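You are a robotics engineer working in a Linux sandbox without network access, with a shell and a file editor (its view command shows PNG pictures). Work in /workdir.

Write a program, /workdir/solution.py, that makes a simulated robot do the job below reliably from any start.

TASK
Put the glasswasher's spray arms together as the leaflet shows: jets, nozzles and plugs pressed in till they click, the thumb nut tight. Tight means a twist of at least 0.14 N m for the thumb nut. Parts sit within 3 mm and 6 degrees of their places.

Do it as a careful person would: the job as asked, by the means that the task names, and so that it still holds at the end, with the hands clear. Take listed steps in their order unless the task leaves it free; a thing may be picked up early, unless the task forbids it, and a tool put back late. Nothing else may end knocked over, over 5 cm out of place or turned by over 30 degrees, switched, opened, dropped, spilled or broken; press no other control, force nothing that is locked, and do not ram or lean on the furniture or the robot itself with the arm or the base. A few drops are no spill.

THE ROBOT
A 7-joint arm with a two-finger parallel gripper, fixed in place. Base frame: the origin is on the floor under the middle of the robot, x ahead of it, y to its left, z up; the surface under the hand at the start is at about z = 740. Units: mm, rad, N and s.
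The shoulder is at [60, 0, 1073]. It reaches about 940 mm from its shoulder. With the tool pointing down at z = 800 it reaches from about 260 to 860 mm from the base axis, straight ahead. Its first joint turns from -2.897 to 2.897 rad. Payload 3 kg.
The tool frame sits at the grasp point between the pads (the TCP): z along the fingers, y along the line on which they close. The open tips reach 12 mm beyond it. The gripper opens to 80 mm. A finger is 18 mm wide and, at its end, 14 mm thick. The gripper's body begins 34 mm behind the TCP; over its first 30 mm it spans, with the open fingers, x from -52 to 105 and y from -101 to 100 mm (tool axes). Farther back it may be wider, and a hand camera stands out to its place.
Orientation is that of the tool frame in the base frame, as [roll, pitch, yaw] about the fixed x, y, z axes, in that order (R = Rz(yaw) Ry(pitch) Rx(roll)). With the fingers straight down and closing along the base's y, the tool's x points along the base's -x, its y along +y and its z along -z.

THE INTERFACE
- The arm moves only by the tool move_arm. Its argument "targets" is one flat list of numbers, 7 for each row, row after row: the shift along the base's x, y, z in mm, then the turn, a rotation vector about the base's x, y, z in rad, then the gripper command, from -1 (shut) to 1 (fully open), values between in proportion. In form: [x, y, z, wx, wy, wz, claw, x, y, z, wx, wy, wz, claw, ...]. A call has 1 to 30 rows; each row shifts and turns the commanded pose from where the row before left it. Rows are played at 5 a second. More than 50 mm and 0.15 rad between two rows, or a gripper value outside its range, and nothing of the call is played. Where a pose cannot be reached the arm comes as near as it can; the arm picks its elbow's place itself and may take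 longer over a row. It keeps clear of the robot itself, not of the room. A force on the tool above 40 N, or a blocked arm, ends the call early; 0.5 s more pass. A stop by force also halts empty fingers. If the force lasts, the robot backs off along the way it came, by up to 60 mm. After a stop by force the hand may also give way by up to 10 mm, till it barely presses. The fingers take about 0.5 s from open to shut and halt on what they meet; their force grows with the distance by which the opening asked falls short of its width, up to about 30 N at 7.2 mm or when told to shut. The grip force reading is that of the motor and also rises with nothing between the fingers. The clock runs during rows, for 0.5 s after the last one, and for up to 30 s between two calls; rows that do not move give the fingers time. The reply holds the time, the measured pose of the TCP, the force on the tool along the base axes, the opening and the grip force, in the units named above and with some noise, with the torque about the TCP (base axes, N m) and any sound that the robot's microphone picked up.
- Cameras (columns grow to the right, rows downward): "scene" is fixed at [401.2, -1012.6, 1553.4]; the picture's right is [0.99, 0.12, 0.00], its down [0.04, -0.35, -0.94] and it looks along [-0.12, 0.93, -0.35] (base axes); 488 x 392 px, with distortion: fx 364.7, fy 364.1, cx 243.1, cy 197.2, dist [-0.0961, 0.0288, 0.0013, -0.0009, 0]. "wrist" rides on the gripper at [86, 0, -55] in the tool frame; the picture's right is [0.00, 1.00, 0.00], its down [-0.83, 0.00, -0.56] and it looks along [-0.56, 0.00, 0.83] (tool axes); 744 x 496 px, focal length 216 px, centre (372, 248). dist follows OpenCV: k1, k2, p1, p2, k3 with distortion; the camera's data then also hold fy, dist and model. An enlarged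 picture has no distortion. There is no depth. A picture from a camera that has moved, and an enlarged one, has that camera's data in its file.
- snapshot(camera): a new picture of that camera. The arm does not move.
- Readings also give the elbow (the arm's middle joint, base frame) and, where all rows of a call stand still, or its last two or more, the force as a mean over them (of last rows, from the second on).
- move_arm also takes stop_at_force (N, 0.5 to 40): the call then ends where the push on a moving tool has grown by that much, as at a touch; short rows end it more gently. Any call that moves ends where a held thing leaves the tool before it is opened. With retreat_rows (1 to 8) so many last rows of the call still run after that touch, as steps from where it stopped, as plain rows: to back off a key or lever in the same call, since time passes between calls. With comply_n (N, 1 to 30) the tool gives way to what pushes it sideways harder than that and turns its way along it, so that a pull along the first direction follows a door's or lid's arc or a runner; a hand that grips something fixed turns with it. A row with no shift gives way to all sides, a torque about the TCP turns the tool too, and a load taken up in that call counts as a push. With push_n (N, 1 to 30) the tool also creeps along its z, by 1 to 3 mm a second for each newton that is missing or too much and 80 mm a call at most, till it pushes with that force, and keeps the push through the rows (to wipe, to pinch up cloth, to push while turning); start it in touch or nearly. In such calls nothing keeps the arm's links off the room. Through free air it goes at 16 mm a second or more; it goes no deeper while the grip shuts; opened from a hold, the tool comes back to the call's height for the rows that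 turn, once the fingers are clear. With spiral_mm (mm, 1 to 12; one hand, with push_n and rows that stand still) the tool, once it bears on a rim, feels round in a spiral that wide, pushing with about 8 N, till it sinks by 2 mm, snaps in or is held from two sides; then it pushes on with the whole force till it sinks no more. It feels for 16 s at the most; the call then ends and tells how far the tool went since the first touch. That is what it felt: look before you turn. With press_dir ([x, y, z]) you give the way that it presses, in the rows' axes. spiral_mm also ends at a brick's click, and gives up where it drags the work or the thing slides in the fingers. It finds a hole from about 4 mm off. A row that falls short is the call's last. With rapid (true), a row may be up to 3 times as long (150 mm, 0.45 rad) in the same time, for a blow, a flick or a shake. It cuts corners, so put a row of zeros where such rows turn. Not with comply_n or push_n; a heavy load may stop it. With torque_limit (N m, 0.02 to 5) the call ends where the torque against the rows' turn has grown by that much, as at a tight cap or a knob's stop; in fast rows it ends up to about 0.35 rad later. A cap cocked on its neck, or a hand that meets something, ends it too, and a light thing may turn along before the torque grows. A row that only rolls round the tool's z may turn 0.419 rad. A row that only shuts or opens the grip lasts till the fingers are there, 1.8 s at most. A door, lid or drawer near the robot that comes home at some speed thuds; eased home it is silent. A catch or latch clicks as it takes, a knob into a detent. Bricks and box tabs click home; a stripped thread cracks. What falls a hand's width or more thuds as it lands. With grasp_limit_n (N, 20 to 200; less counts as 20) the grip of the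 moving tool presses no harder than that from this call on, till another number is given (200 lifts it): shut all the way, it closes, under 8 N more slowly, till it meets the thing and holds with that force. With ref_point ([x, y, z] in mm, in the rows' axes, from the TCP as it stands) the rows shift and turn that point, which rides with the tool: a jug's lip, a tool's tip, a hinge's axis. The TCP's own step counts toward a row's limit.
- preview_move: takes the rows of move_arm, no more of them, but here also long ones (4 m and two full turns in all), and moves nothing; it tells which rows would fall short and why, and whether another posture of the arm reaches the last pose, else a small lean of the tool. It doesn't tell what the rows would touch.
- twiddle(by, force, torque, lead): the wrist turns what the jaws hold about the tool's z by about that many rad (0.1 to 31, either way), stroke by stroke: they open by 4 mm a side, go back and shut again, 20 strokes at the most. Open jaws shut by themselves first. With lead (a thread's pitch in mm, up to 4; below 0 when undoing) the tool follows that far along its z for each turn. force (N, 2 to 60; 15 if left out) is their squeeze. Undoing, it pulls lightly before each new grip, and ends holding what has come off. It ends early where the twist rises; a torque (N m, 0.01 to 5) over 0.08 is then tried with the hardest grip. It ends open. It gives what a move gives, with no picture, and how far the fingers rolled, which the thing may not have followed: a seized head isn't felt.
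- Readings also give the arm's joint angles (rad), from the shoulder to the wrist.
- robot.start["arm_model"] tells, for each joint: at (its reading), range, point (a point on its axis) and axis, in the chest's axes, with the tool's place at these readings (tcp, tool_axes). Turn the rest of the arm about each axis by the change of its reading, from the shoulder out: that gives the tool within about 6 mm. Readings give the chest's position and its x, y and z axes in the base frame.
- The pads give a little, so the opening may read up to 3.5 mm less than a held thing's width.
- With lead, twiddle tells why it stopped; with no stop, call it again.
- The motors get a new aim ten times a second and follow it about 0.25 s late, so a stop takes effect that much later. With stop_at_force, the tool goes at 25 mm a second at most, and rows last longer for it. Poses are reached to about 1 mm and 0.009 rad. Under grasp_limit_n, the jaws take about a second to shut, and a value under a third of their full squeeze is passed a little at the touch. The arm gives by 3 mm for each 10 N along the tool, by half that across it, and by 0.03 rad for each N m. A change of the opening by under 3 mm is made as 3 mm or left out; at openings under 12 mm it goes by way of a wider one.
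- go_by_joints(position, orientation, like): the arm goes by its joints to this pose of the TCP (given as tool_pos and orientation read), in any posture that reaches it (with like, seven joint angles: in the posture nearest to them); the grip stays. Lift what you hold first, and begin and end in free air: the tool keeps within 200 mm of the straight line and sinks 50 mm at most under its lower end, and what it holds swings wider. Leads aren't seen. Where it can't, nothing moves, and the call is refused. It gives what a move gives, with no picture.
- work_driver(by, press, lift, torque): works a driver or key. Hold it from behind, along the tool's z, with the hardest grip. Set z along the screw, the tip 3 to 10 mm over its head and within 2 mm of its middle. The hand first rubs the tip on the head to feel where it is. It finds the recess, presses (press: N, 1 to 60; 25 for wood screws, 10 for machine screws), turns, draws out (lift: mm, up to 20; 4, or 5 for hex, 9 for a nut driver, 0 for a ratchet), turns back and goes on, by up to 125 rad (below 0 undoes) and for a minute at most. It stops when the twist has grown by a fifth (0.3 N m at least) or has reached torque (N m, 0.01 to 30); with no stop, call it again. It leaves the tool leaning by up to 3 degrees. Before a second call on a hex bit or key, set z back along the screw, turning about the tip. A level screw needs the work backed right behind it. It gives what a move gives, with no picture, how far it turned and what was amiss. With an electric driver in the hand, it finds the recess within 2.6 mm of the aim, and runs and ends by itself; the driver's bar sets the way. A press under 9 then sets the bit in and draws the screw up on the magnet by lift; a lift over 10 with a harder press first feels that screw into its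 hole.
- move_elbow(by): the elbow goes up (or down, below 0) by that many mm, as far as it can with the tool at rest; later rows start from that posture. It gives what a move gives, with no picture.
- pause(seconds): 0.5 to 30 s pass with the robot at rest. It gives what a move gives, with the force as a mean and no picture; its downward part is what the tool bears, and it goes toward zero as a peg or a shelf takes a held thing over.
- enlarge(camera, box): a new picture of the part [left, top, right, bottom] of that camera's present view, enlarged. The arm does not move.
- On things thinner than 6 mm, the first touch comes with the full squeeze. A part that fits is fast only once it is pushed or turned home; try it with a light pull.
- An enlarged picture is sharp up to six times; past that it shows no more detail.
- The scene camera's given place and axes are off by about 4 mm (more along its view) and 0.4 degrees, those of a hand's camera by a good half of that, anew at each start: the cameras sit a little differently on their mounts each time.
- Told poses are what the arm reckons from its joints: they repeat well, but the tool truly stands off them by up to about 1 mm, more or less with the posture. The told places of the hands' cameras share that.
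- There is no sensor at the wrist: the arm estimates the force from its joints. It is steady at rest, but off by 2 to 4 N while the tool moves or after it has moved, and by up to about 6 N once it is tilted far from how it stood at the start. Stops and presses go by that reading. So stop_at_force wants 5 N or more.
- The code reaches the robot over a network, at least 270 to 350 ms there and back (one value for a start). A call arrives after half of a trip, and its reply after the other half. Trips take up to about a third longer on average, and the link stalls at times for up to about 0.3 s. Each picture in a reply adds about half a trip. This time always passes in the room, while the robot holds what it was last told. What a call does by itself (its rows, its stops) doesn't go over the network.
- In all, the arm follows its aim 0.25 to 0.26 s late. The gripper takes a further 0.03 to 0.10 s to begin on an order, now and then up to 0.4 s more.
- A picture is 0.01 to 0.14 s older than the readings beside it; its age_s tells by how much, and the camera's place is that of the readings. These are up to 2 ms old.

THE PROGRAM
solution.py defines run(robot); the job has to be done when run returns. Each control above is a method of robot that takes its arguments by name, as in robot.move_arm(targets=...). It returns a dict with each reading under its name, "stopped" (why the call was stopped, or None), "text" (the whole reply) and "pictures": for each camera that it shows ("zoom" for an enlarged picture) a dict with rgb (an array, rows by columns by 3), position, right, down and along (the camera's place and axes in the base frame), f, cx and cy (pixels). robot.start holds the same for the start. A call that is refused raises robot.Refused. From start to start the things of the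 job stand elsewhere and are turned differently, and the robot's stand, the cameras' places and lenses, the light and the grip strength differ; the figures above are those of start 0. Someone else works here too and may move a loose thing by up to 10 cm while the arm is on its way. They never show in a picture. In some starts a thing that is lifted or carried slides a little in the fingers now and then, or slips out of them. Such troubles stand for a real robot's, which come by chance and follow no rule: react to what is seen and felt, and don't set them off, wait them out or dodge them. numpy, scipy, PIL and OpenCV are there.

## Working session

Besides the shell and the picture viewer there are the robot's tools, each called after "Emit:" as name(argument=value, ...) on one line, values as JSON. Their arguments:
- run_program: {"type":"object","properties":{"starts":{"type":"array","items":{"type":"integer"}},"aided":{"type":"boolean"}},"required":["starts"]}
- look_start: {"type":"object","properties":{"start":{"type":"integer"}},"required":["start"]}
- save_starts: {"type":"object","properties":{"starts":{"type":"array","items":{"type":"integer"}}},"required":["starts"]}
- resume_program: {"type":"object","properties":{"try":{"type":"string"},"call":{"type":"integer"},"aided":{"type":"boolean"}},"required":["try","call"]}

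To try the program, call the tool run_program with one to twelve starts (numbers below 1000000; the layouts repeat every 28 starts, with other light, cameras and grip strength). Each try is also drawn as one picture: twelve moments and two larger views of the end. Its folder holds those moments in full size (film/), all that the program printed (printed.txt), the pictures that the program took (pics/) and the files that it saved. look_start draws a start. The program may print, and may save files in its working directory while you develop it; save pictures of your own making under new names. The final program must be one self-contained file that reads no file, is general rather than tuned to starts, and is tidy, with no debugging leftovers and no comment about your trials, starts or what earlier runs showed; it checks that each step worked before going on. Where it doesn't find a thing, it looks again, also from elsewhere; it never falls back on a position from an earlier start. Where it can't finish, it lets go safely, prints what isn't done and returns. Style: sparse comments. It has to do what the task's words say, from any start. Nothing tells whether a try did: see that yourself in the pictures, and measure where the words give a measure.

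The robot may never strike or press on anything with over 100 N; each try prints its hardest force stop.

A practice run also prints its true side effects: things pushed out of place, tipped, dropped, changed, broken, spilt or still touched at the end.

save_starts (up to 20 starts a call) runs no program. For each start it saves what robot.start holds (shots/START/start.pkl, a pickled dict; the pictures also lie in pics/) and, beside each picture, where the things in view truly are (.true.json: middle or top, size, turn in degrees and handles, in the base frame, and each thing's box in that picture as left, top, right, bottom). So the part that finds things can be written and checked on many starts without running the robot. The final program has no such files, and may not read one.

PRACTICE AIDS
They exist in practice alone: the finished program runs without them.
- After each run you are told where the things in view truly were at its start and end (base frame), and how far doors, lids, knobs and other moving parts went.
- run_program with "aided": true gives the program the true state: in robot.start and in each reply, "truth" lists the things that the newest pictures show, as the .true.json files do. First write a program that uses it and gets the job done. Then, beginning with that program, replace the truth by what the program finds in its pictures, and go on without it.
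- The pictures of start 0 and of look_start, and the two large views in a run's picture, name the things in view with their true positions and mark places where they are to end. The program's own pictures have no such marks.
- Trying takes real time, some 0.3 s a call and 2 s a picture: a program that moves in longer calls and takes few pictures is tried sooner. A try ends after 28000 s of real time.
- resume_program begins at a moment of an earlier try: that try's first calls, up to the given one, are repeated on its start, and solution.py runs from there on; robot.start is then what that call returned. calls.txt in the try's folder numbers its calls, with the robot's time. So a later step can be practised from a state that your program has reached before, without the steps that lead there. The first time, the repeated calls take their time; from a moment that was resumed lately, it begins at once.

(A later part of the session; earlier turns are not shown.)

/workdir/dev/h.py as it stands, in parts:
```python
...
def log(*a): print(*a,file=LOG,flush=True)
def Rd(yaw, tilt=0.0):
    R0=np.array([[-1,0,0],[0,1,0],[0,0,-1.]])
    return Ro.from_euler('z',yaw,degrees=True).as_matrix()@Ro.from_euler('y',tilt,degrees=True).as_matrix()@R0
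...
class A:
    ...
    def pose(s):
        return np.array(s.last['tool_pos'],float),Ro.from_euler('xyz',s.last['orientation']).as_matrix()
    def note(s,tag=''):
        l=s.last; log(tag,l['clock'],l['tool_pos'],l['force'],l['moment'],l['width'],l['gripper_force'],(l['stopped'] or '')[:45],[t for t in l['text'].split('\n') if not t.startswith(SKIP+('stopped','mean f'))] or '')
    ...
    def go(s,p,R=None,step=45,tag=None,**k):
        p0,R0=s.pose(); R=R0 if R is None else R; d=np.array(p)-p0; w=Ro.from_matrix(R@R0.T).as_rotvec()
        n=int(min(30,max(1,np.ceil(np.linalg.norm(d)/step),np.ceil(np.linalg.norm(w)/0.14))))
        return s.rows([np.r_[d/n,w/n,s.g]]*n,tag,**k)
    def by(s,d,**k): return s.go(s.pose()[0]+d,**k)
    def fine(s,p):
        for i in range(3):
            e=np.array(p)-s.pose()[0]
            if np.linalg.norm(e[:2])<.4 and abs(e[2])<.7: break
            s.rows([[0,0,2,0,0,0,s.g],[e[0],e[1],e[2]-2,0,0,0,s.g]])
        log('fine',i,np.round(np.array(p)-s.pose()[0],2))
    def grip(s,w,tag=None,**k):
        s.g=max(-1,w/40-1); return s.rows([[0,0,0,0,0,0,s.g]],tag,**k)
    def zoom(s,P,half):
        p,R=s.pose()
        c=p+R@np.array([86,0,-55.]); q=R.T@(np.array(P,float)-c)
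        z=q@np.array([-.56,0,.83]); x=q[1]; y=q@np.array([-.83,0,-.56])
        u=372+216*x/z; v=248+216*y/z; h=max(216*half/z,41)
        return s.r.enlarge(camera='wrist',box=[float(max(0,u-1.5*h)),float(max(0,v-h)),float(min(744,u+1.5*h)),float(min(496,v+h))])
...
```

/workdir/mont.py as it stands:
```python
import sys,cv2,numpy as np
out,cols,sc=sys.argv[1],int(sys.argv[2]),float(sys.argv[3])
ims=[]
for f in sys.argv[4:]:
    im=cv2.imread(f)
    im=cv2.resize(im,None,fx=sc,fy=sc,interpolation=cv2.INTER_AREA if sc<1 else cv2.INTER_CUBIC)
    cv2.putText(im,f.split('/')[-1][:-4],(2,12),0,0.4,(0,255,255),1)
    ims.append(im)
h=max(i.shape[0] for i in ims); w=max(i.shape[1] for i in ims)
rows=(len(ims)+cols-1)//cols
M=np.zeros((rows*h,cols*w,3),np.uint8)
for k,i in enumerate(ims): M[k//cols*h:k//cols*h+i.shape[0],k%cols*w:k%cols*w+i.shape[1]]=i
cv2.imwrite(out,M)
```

```bash
cd /workdir; R=$(ls -d runs/* | tail -1); echo $R; cat $R/log.txt | cut -c1-230; tail -1 $R/calls.txt; python3 mont.py pics/m.png 2 1 $(ls $R/pics/*zoom.png | tail -3)
```

```text
runs/013_start0
top 235.9 [582.3, 477.1, 833.7] [-1.4, -1.1, 2.6] [-0.02, 0.01, -0.01] 0.0 24.2 stopped in row 16: the force on the tool chan 
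push 236.9 [581.8, 476.1, 833.6] [-0.7, -1.5, 4.8] [0.11, 0.1, 0.05] 0.0 23.7  
push 238.0 [582.4, 477.0, 833.4] [-0.6, -1.6, 6.5] [0.08, 0.1, 0.07] 0.0 23.0  
push 239.1 [582.2, 476.7, 833.3] [-0.7, -1.5, 8.3] [0.13, 0.19, 0.07] 0.0 23.2  
push 240.1 [582.5, 476.9, 833.0] [-0.8, -0.9, 11.7] [0.05, 0.23, 0.03] 0.0 23.5  
push 241.2 [582.7, 477.1, 832.8] [-0.9, -0.8, 10.8] [0.02, 0.21, 0.05] 0.0 23.6  
push 242.2 [583.1, 477.4, 832.7] [-0.7, -1.4, 12.6] [0.14, 0.18, 0.04] 0.0 23.7  
push 243.3 [583.5, 477.6, 832.6] [1.1, -1.9, 14.3] [0.11, 0.27, 0.03] 0.0 23.4  
push 244.4 [583.6, 477.8, 832.5] [2.0, -2.3, 16.7] [0.14, 0.33, 0.03] 0.0 23.4  
push 245.4 [583.6, 477.8, 832.1] [1.0, -1.6, 19.8] [0.23, 0.29, 0.03] 0.0 22.9  
push 246.4 [583.9, 477.9, 831.7] [0.8, -2.5, 20.0] [0.29, 0.23, -0.01] 0.0 24.0  
push 247.5 [583.8, 478.2, 831.2] [-1.3, -2.0, 21.6] [0.26, 0.19, 0.03] 0.0 23.7  ['heard: snap']
164 247.5 s move_arm
```

View /workdir/pics/m.png

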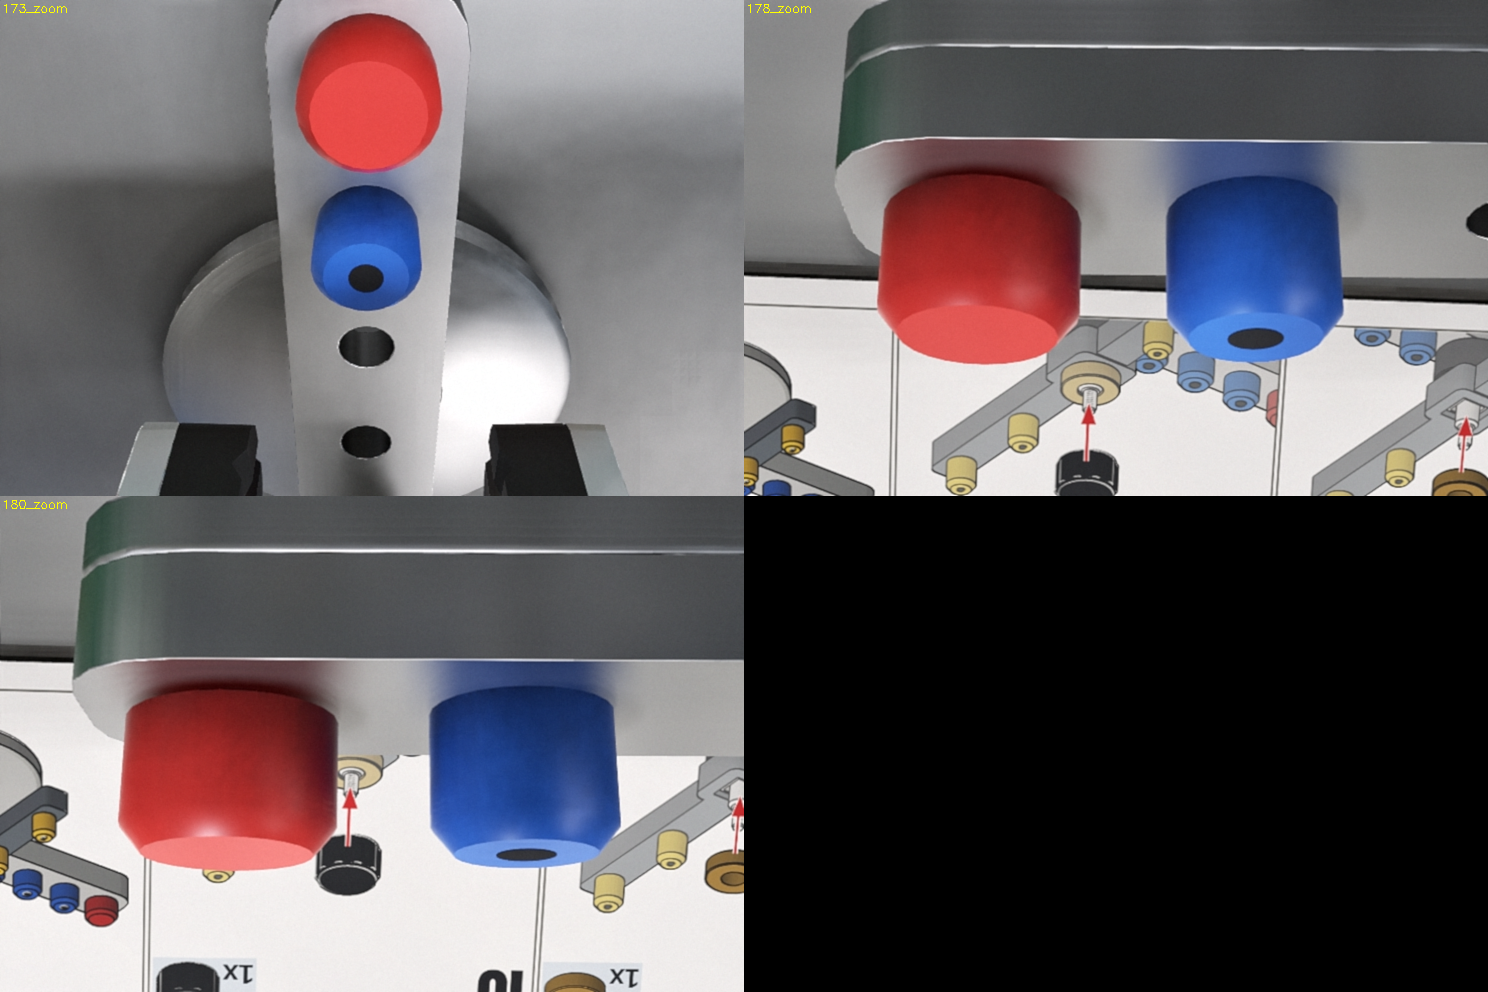

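```bash
cd /workdir; cat dev/h.py - > solution.py <<'E'
def run(robot):
    a=A(robot); H=np.array([484.0,575.2,0]); a.g=-1
    def Z(p,z): return np.array([p[0],p[1],z])
    a.by([0,0,80])
    N=[695.6,335.1]
    a.go(Z(N,900),Rd(135)); a.grip(52); a.go(Z(N,790)); a.go(Z(N,764),step=12); a.fine(Z(N,761)); a.grip(0,'nut'); a.by([0,0,60])
    a.zoom(a.pose()[0]-[0,0,8],30)
    a.go(Z(N,920),Rd(100)); a.go(Z(H,920)); a.go(Z(H,897),step=12); a.fine(Z(H,894)); a.zoom(Z(H,875),30)
    a.go(Z(H,875),step=.8,stop_at_force=6,tag='on'); a.zoom(Z(H,875),30)
    for i in range(4):
        a.last=robot.twiddle(by=25,torque=.22,lead=1.25); a.note('tw'); log(a.last['text'].split('\n')[-1],a.last['orientation'])
        a.zoom(Z(H,870),30)
    a.by([0,0,60])
E
```

```text
(no output)
```

Emit:
resume_program(try="013_start0", call=164, aided=true)

```text
start 0: the program ran to its end; ended at 453 s after 28 calls; force stops 0; side effects: none; picture: runs/014_start0/film.png
truly, at the start (base frame, mm): spray arm hub middle [484.0, 575.0, 806.0], turned 6.0 degrees; wash arm middle [291.0, 711.0, 772.0], turned 48.0 degrees; rinse arm middle [217.0, 778.0, 753.0], turned 48.0 degrees; bearing bush middle [745.0, 373.0, 750.0], turned 105.0 degrees; arm spacer middle [759.0, 279.0, 754.0], turned 31.0 degrees; thrust washer middle [713.0, 431.0, 749.0], turned -77.0 degrees; wash jet middle [806.0, 194.0, 752.0], turned 133.0 degrees; wash jet middle [583.0, 209.0, 761.0], turned -45.0 degrees; wash jet middle [773.0, 216.0, 754.0], turned -63.0 degrees; wash jet middle [615.0, 241.0, 761.0], turned -45.0 degrees; wash jet middle [770.0, 157.0, 752.0], turned -92.0 degrees; wash jet middle [532.0, 326.0, 752.0], turned -115.0 degrees; end plug middle [844.0, 322.0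, 756.0], turned 79.0 degrees; end plug middle [629.0, 393.0, 763.0], turned 79.0 degrees; rinse nozzle middle [556.0, 191.0, 752.0], turned 75.0 degrees; rinse nozzle middle [713.0, 147.0, 752.0], turned 130.0 degrees
truly, at the end (base frame, mm): spray arm hub middle [481.0, 572.0, 806.0], turned 3.0 degrees; wash arm middle [481.0, 572.0, 816.0], turned 132.0 degrees; rinse arm middle [217.0, 778.0, 753.0], turned 48.0 degrees; bearing bush middle [481.0, 571.0, 782.0], turned 90.0 degrees; arm spacer middle [759.0, 279.0, 754.0], turned 31.0 degrees; thrust washer middle [713.0, 431.0, 749.0], turned -77.0 degrees; wash jet middle [806.0, 194.0, 752.0], turned 133.0 degrees; wash jet middle [583.0, 209.0, 761.0], turned -45.0 degrees; wash jet middle [773.0, 216.0, 754.0], turned -63.0 degrees; wash jet middle [615.0, 241.0, 761.0], turned -45.0 degrees; wash jet middle [770.0, 157.0, 752.0], turned -92.0 degrees; wash jet middle [551.0, 493.0, 812.0], turned -121.0 degrees; end plug middle [844.0, 322.0, 756.0], turned 79.0 degrees; end plug middle [573.0, 468.0, 811.0], turned 176.0 degrees; rinse nozzle middle [556.0, 191.0, 752.0], turned 75.0 degrees; rinse nozzle middle [713.0, 147.0, 752.0], turned 130.0 degrees
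```

```bash
cd /workdir; R=$(ls -d runs/* | tail -1); echo $R; cat $R/log.txt | cut -c1-530; tail -1 $R/calls.txt; python3 mont.py pics/m.png 4 .5 $(ls $R/pics/*zoom.png | tail -7)
```

```text
runs/014_start0
fine 2 [0.4 0.3 0. ]
nut 260.5 [695.3, 334.8, 760.5] [0.3, 0.0, 2.8] [-0.11, 0.06, 0.02] 34.0 29.6  
fine 2 [-0.4  0.  -0.3]
on 274.3 [484.0, 575.3, 888.2] [-2.2, -0.6, 2.4] [-0.07, -0.18, 0.01] 34.0 29.9 stopped in row 12: the force on the tool chan 
tw 337.7 [484.7, 575.7, 885.5] [-0.6, -3.9, 0.5] [0.3, -0.02, 0.02] 52.0 0.1  ['fingers rolled: 18.5', 'strokes: 7']
strokes: 7 [-3.126, 0.002, 2.091]
tw 400.6 [483.4, 576.3, 883.3] [-1.8, -0.5, 0.8] [-0.12, -0.06, -0.07] 52.0 0.0  ['fingers rolled: 15.708', 'strokes: 6']
strokes: 6 [-3.124, 0.002, 2.081]
tw 437.4 [485.3, 575.7, 882.0] [-0.2, -0.4, 0.5] [-0.11, 0.08, -0.02] 52.0 0.1 the twist at the wrist rose to the torque ask ['fingers rolled: 5.463', 'strokes: 4']
stopped: the twist at the wrist rose to the torque asked for [3.141, -0.01, 3.128]
tw 450.6 [484.8, 576.0, 882.2] [-2.2, 0.1, 0.9] [-0.2, -0.06, -0.11] 54.4 0.0 the twist at the wrist rose to the torque ask ['fingers rolled: 0.0', 'strokes: 2']
stopped: the twist at the wrist rose to the torque asked for [3.142, -0.011, 3.095]
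None 452.7 [484.7, 576.0, 943.9] [0.7, -0.1, 0.4] [-0.18, 0.23, 0.02] 0.0 22.5 stopped in row 2: the held thing left the too 
192 452.7 s move_arm
```

View /workdir/pics/m.png

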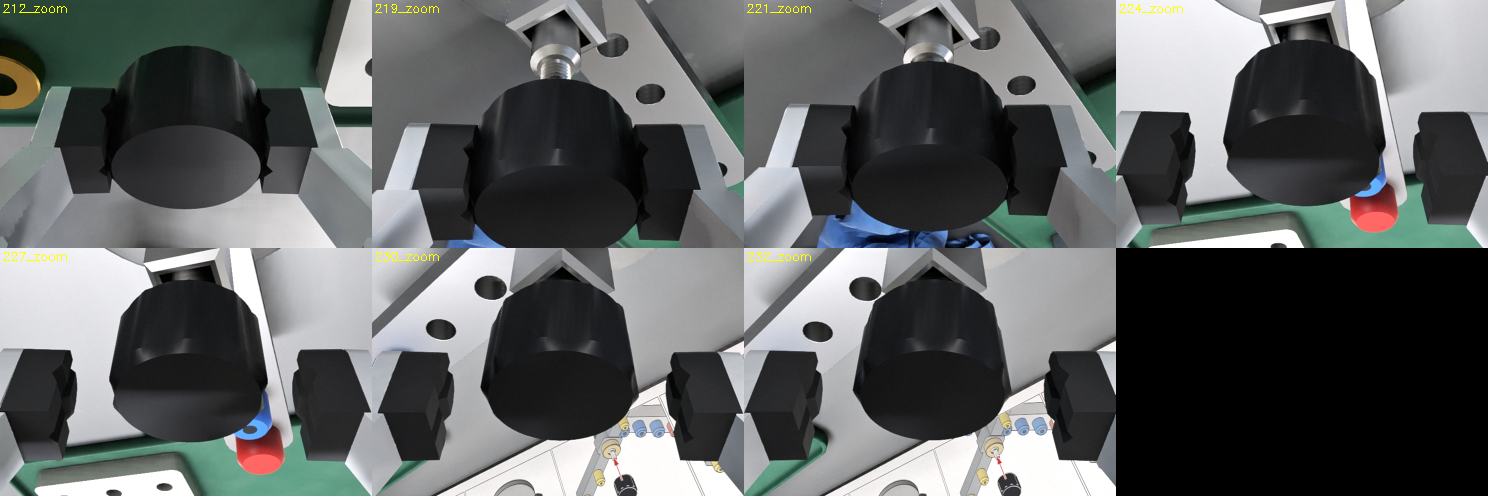

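```bash
cd /workdir; ls; ls dev runs; cat dev/h.py; cat dev/b.py; cat dev/ik.py
```

```text
dev
g.py
mont.py
pics
runs
shots
solution.py
st.py
start0
tl.py
dev:
b.py
cal.py
h.py
hub.py
ik.py
o.py
prof.py

runs:
002_start1
004_start0
005_start0
006_start1
007_start0
008_start0
009_start0
010_start0
011_start0
012_start0
013_start0
014_start0
import numpy as np, pickle
from scipy.spatial.transform import Rotation as Ro
LOG=open('log.txt','w')
def log(*a): print(*a,file=LOG,flush=True)
def Rd(yaw, tilt=0.0):
    R0=np.array([[-1,0,0],[0,1,0],[0,0,-1.]])
    return Ro.from_euler('z',yaw,degrees=True).as_matrix()@Ro.from_euler('y',tilt,degrees=True).as_matrix()@R0
SKIP=('chest','elbow','joint','clock','orient','tool_pos','force','width','gripper_f','moment')
class A:
    def __init__(s,robot):
        s.r=robot; s.last=robot.start; s.g=1 if s.last['width']>75 or s.last['gripper_force']<5 else -1
    def pose(s):
        return np.array(s.last['tool_pos'],float),Ro.from_euler('xyz',s.last['orientation']).as_matrix()
    def note(s,tag=''):
        l=s.last; log(tag,l['clock'],l['tool_pos'],l['force'],l['moment'],l['width'],l['gripper_force'],(l['stopped'] or '')[:45],[t for t in l['text'].split('\n') if not t.startswith(SKIP+('stopped','mean f'))] or '')
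    def rows(s,rows,tag=None,**k):
        s.last=s.r.move_arm(targets=[float(v) for r in rows for v in r],**k)
        if tag or s.last['stopped']: s.note(tag)
        return s.last
    def go(s,p,R=None,step=45,tag=None,**k):
        p0,R0=s.pose(); R=R0 if R is None else R; d=np.array(p)-p0; w=Ro.from_matrix(R@R0.T).as_rotvec()
        n=int(min(30,max(1,np.ceil(np.linalg.norm(d)/step),np.ceil(np.linalg.norm(w)/0.14))))
        return s.rows([np.r_[d/n,w/n,s.g]]*n,tag,**k)
    def by(s,d,**k): return s.go(s.pose()[0]+d,**k)
    def fine(s,p):
        for i in range(3):
            e=np.array(p)-s.pose()[0]
            if np.linalg.norm(e[:2])<.4 and abs(e[2])<.7: break
            s.rows([[0,0,2,0,0,0,s.g],[e[0],e[1],e[2]-2,0,0,0,s.g]])
        log('fine',i,np.round(np.array(p)-s.pose()[0],2))
    def grip(s,w,tag=None,**k):
        s.g=max(-1,w/40-1); return s.rows([[0,0,0,0,0,0,s.g]],tag,**k)
    def zoom(s,P,half):
        p,R=s.pose()
        c=p+R@np.array([86,0,-55.]); q=R.T@(np.array(P,float)-c)
        z=q@np.array([-.56,0,.83]); x=q[1]; y=q@np.array([-.83,0,-.56])
        u=372+216*x/z; v=248+216*y/z; h=max(216*half/z,41)
        return s.r.enlarge(camera='wrist',box=[float(max(0,u-1.5*h)),float(max(0,v-h)),float(min(744,u+1.5*h)),float(min(496,v+h))])
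    def look(s,C,yaw,tilt,dist,half,up=0):
        R=Rd(yaw,tilt); t=np.radians(34-up)
        s.go(np.array(C)-R@np.array([-np.sin(t),0,np.cos(t)])*dist-R@np.array([86,0,-55.]),R)
        return s.zoom(C,half)
    def szoom(s,P,half):
        c=s.r.start['pictures']['scene']; q=np.array(P)-c['position']
        z=q@c['along']; u=c['cx']+c['f']*(q@c['right'])/z; v=c['cy']+c['f']*(q@c['down'])/z; h=c['f']*half/z
        return s.r.enlarge(camera='scene',box=[float(max(0,u-1.245*h)),float(max(0,v-h)),float(min(488,u+1.245*h)),float(min(392,v+h))])
import numpy as np,cv2,json,pickle
from scipy.spatial.transform import Rotation as Ro
from scipy.optimize import least_squares
from scipy.ndimage import map_coordinates
def load(f):
    c=json.load(open(f[:-4]+'.json')); c['rgb']=cv2.imread(f)[...,::-1].copy(); return c
class V:
    def __init__(s,c,cal=np.zeros(7)):
        s.c=c; s.rgb=c['rgb']; U,_,W=np.linalg.svd(np.array([c['right'],c['down'],c['along']]).T); s.A0=U@W; s.set(cal)
    def set(s,cal):
        c=s.c; s.A=s.A0@Ro.from_rotvec(cal[:3]).as_matrix(); s.o=np.array(c['position'])+s.A0@cal[3:6]; s.f=c['f']*(1+cal[6]); s.pp=np.array([c['cx'],c['cy']])-.5
        return s
    def proj(s,P):
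        q=(np.asarray(P,float)-s.o)@s.A; return s.pp+s.f*q[...,:2]/q[...,2:]
    def back(s,uv,z):
        uv=np.asarray(uv,float); d=np.concatenate([(uv-s.pp)/s.f,np.ones(uv.shape[:-1]+(1,))],-1)@s.A.T
        return s.o+d*((z-s.o[2])/d[...,2:])
    def ortho(s,C,z,half,res,yaw=0):
        g=np.arange(-half,half,res)+res/2; X,Y=np.meshgrid(g,-g); c,n=np.cos(yaw),np.sin(yaw)
        uv=s.proj(np.stack([C[0]+c*X-n*Y,C[1]+n*X+c*Y,z+0*X],-1)).astype(np.float32)
        return cv2.remap(s.rgb,uv[...,0],uv[...,1],cv2.INTER_CUBIC)
import numpy as np,pickle
from scipy.spatial.transform import Rotation as Ro
d=pickle.load(open('shots/0/start.pkl','rb')); m=d['arm_model']
C=np.array(d['chest axes']).T; o=np.array(d['chest position'])
PT=np.array(m['point'])@C.T+o; AX=np.array(m['axis'])@C.T; AX/=np.linalg.norm(AX,axis=1)[:,None]
TCP=C@m['tcp']+o; TR=C@np.array(m['tool_axes']).T; AT=np.array(m['at']); LIM=np.array(m['range'])
def fk(q):
    R=np.eye(3); t=np.zeros(3); P=[];A=[]
    for i in range(7):
        P.append(R@PT[i]+t);A.append(R@AX[i]); Q=Ro.from_rotvec(AX[i]*(q[i]-AT[i])).as_matrix(); t=t+R@(PT[i]-Q@PT[i]); R=R@Q
    p=R@TCP+t; P=np.array(P);A=np.array(A)
    return p,R@TR,np.r_[np.cross(A,p-P).T/1000,A.T],P
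def track(q,p1,R1,n=30,W=np.ones(7),pull=0,q0=None):
    p0,R0,*_=fk(q); w=Ro.from_matrix(R1@R0.T).as_rotvec(); q=np.array(q)
    for k in range(1,n+1):
        for _ in range(2):
            p,R,J,_=fk(q); e=np.r_[(p0+(p1-p0)*k/n-p)/1000,Ro.from_matrix(Ro.from_rotvec(w*k/n).as_matrix()@R0@R.T).as_rotvec()]
            Ji=W[:,None]*J.T@np.linalg.inv(J*W@J.T+1e-5*np.eye(6)); q=q+Ji@e
            if pull: q+=(np.eye(7)-Ji@J)@(q0-q)*pull
    return q
if __name__=='__main__':
  np.set_printoptions(precision=3,suppress=True,linewidth=200)
  import re
  for f in('runs/004_start0/printed.txt','runs/005_start0/printed.txt'):
    t=open(f).read(); g=lambda k:[np.array(eval(x)) for x in re.findall(k+r': (\[.*\])',t)]
    q=AT
    for p,r,qq in zip(g('tool_pos'),g('orientation'),g('joint angles')):
        R=Ro.from_euler('xyz',r).as_matrix()
        print(qq,track(q,p,R)-qq,fk(qq)[0]-p); q=qq
  print(fk(np.array([0,0,0,0,0,0,0.]))[3], fk(np.zeros(7))[:2])
```

View /workdir/start0/pics/000_scene.png

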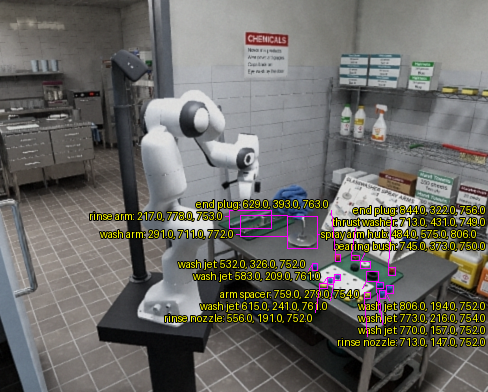

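View /workdir/start0/pics/000_wrist.png

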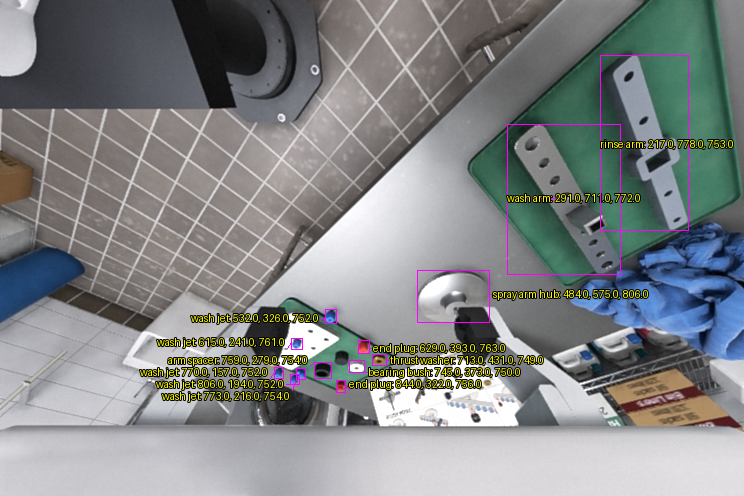

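```bash
cd /workdir; cat tl.py st.py | head -60; python3 tl.py 0 1 2 | cut -c1-170; cat shots/0/pics/000_wrist.true.json | head -c 1500
```

```text
import json,pickle,sys
for s in map(int,sys.argv[1:]):
    d=pickle.load(open(f'shots/{s}/start.pkl','rb'))
    print('==',s,d['tool_pos'],d['orientation'],d['chest position'],d['joint angles'], d['pictures']['scene']['position'])
    seen={}
    for c in('scene','wrist'):
        for t in json.load(open(f'shots/{s}/pics/000_{c}.true.json'))['things']:
            seen[(t['name'],tuple(t['centre']))]=t
    for k,t in sorted(seen.items()):
        print('  ',t['name'],t['centre'],t['size'],t['yaw'],t['tilt'],t['foot_top_z'],{a:b for a,b in t.items() if a not in('name','centre','size','yaw','tilt','foot_top_z','box')})
import json,pickle,sys,numpy as np
for s in range(28):
    d=pickle.load(open(f'shots/{s}/start.pkl','rb'))
    seen={}
    for c in('scene','wrist'):
        for t in json.load(open(f'shots/{s}/pics/000_{c}.true.json'))['things']:
            seen[(t['name'],tuple(t['centre']))]=t
    T={}
    for k,t in sorted(seen.items()): T.setdefault(t['name'],[]).append(t)
    def f(n):
        return ' '.join('%d/%d'%(t['tilt'],t['centre'][2]-700) for t in T.get(n,[]))
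    def g(n):
        if n not in T: return '-'
        t=T[n][0]; return '(%d,%d r%d y%d t%d)'%(*t['centre'][:2],np.hypot(t['centre'][0]-60,t['centre'][1]),t['yaw'],t['tilt'])
    small=[t for n in T for t in T[n] if 'arm' not in n or 'spacer' in n]
    r=[np.hypot(t['centre'][0]-60,t['centre'][1]) for t in small]
    print(s,'hub',g('spray arm hub'),T['spray arm hub'][0]['foot_top_z'][0] if 'spray arm hub' in T else '','W',g('wash arm'),'R',g('rinse arm'),'r %d-%d'%(min(r),max(r)),'| B',f('bearing bush'),'S',f('arm spacer'),'T',f('thrust washer'),'J',f('wash jet'),'P',f('end plug'),'N',f('rinse nozzle'),[n for n in T if 'nut' in n])
== 0 [238.5, 412.8, 998.3] [-3.142, 0.0, -3.142] [-0.0, 0.1, 1073.1] [1.15, -0.194, 0.012, 2.491, 0.003, 0.845, 1.161] [  401.2 -1012.6  1553.4]
   arm spacer [759.0, 279.0, 754.0] [44.0, 44.0, 20.0] 31.0 0 [744.0, 764.0] {}
   bearing bush [745.0, 373.0, 750.0] [40.0, 40.0, 12.0] 105.0 0 [744.0, 756.0] {}
   end plug [629.0, 393.0, 763.0] [24.0, 24.0, 24.0] 79.0 0 [751.0, 775.0] {}
   end plug [844.0, 322.0, 756.0] [24.0, 24.0, 24.0] 79.0 180 [744.0, 768.0] {}
   rinse arm [217.0, 778.0, 753.0] [284.0, 40.0, 18.0] 48.0 0 [744.0, 762.0] {}
   rinse nozzle [556.0, 191.0, 752.0] [17.0, 17.0, 27.0] 75.0 90 [742.0, 763.0] {}
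   rinse nozzle [713.0, 147.0, 752.0] [17.0, 17.0, 27.0] 130.0 90 [742.0, 763.0] {}
   spray arm hub [484.0, 575.0, 806.0] [140.0, 140.0, 132.0] 6.0 0 [740.0, 872.0] {}
   thrust washer [713.0, 431.0, 749.0] [34.0, 34.0, 10.0] -77.0 0 [744.0, 754.0] {}
   wash arm [291.0, 711.0, 772.0] [312.0, 36.0, 56.0] 48.0 0 [744.0, 800.0] {}
   wash jet [532.0, 326.0, 752.0] [21.0, 21.0, 25.0] -115.0 0 [740.0, 765.0] {}
   wash jet [583.0, 209.0, 761.0] [21.0, 21.0, 25.0] -45.0 0 [749.0, 774.0] {}
   wash jet [615.0, 241.0, 761.0] [21.0, 21.0, 25.0] -45.0 0 [749.0, 774.0] {}
   wash jet [770.0, 157.0, 752.0] [21.0, 21.0, 25.0] -92.0 0 [740.0, 765.0] {}
   wash jet [773.0, 216.0, 754.0] [21.0, 21.0, 25.0] -63.0 90 [741.0, 767.0] {}
   wash jet [806.0, 194.0, 752.0] [21.0, 21.0, 25.0] 133.0 0 [740.0, 765.0] {}
== 1 [524.7, 178.5, 1024.7] [-3.141, 0.0, -3.141] [-0.0, 0.1, 1072.8] [0.361, -0.094, 0.005, 2.306, 0.002, 0.929, 0.367] [ 400.3 -649.1 1454.5]
   arm spacer [668.0, 285.0, 754.0] [44.0, 44.0, 20.0] -48.0 0 [744.0, 764.0] {}
   bearing bush [600.0, 359.0, 750.0] [40.0, 40.0, 12.0] -48.0 0 [744.0, 756.0] {}
   end plug [519.0, 355.0, 756.0] [24.0, 24.0, 24.0] -151.0 0 [744.0, 768.0] {}
   end plug [714.0, 174.0, 752.0] [24.0, 24.0, 24.0] 106.0 0 [740.0, 764.0] {}
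   rinse arm [160.0, 745.0, 753.0] [284.0, 40.0, 18.0] 44.0 0 [744.0, 762.0] {}
   rinse nozzle [486.0, 190.0, 752.0] [17.0, 17.0, 27.0] 54.0 90 [742.0, 763.0] {}
   rinse nozzle [550.0, 127.0, 752.0] [17.0, 17.0, 27.0] 42.0 90 [742.0, 763.0] {}
   spray arm hub [297.0, 482.0, 806.0] [140.0, 140.0, 132.0] -65.0 0 [740.0, 872.0] {}
   thrust washer [744.0, 268.0, 749.0] [34.0, 34.0, 10.0] -177.0 0 [744.0, 754.0] {}
   wash arm [241.0, 652.0, 772.0] [312.0, 36.0, 56.0] -139.0 0 [744.0, 800.0] {}
   wash jet [502.0, 221.0, 761.0] [21.0, 21.0, 25.0] -48.0 0 [749.0, 774.0] {}
   wash jet [580.0, 109.0, 754.0] [21.0, 21.0, 25.0] -64.0 90 [739.0, 769.0] {}
   wash jet [581.0, 415.0, 756.0] [21.0, 21.0, 25.0] 122.0 0 [744.0, 769.0] {}
   wash jet [654.0, 372.0, 756.0] [21.0, 21.0, 25.0] 132.0 0 [744.0, 769.0] {}
   wash jet [659.0, 347.0, 754.0] [21.0, 21.0, 25.0] 146.0 90 [741.0, 767.0] {}
   wash jet [669.0, 458.0, 756.0] [21.0, 21.0, 25.0] -18.0 0 [744.0, 769.0] {}
== 2 [383.1, 297.7, 1090.0] [-3.14, 0.0, 3.14] [0.1, 0.1, 1073.1] [0.73, -0.342, 0.014, 2.384, 0.003, 1.1, 0.744] [1741.2 -816.1 2130.3]
   arm spacer [321.0, 637.0, 754.0] [44.0, 44.0, 20.0] -140.0 0 [744.0, 764.0] {}
   bearing bush [185.0, 662.0, 750.0] [40.0, 40.0, 12.0] -119.0 0 [744.0, 756.0] {}
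   end plug [120.0, 424.0, 752.0] [24.0, 24.0, 24.0] 170.0 90 [737.0, 766.0] {}
   end plug [323.0, 559.0, 761.0] [24.0, 24.0, 24.0] -6.0 0 [749.0, 773.0] {}
   rinse arm [-375.0, 557.0, 753.0] [284.0, 40.0, 18.0] -85.0 0 [744.0, 762.0] {}
   rinse nozzle [209.0, 444.0, 754.0] [17.0, 17.0, 27.0] 26.0 99 [741.0, 766.0] {}
   rinse nozzle [247.0, 444.0, 752.0] [17.0, 17.0, 27.0] 103.0 90 [742.0, 763.0] {}
   rinse nozzle [269.0, 519.0, 762.0] [17.0, 17.0, 27.0] -6.0 0 [749.0, 776.0] {}
   rinse nozzle [335.0, 438.0, 753.0] [17.0, 17.0, 27.0] 108.0 90 [741.0, 764.0] {}
   spray arm hub [-3.0, 690.0, 806.0] [140.0, 140.0, 132.0] 30.0 0 [740.0, 872.0] {}
   thrust washer [159.0, 733.0, 749.0] [34.0, 34.0, 10.0] -10.0 0 [744.0, 754.0] {}
   wash arm [-266.0, 591.0, 772.0] [312.0, 36.0, 56.0] 99.0 0 [744.0, 800.0] {}
   wash jet [215.0, 479.0, 761.0] [21.0, 21.0, 25.0] -6.0 0 [749.0, 774.0] {}
   wash jet [255.0, 763.0, 756.0] [21.0, 21.0, 25.0] 2.0 0 [744.0, 769.0] {}
   wash jet [356.0, 510.0, 756.0] [21.0, 21.0, 25.0] 72.0 47 [738.0, 773.0] {}
   wash jet [382.0, 665.0, 763.0] [21.0, 21.0, 25.0] -118.0 0 [751.0, 776.0] {}
{"time_s": 0.0, "things": [{"name": "spray arm hub", "centre": [484.0, 575.0, 806.0], "size": [140.0, 140.0, 132.0], "yaw": 6.0, "tilt": 0, "foot_top_z": [740.0, 872.0], "box": [417, 270, 489, 322]}, {"name": "wash arm", "centre": [291.0, 711.0, 772.0], "size": [312.0, 36.0, 56.0], "yaw": 48.0, "tilt": 0, "foot_top_z": [744.0, 800.0], "box": [507, 124, 620, 274]}, {"name": "rinse arm", "centre": [217.0, 778.0, 753.0], "size": [284.0, 40.0, 18.0], "yaw": 48.0, "tilt": 0, "foot_top_z": [744.0, 762.0], "box": [600, 55, 688, 230]}, {"name": "bearing bush", "centre": [745.0, 373.0, 750.0], "size": [40.0, 40.0, 12.0], "yaw": 105.0, "tilt": 0, "foot_top_z": [744.0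, 756.0], "box": [349, 360, 364, 372]}, {"name": "arm spacer", "centre": [759.0, 279.0, 754.0], "size": [44.0, 44.0, 20.0], "yaw": 31.0, "tilt": 0, "foot_top_z": [744.0, 764.0], "box": [314, 362, 331, 378]}, {"name": "thrust washer", "centre": [713.0, 431.0, 749.0], "size": [34.0, 34.0, 10.0], "yaw": -77.0, "tilt": 0, "foot_top_z": [744.0, 754.0], "box": [372, 354, 386, 365]}, {"name": "wash jet", "centre": [806.0, 194.0, 752.0], "size": [21.0, 21.0, 25.0], "yaw": 133.0, "tilt": 0, "foot_top_z": [740.0, 765.0], "box": [290, 374, 299, 384]}, {"name": "wash jet", "centre": [583.0, 209.0, 761.0], "size": [21.0, 21.0, 25.0], "yaw": -45.0, "tilt": 0, "foot_top_z": [749.0, 774.0]}, {"name": "wash jet", "centre": [773.0, 216.0, 754.0], "size": [21.0, 21.0, 25.0], "yaw": -63.0, "tilt": 90, "foot_top_z": [741.0, 767.0], "box": [296,
```

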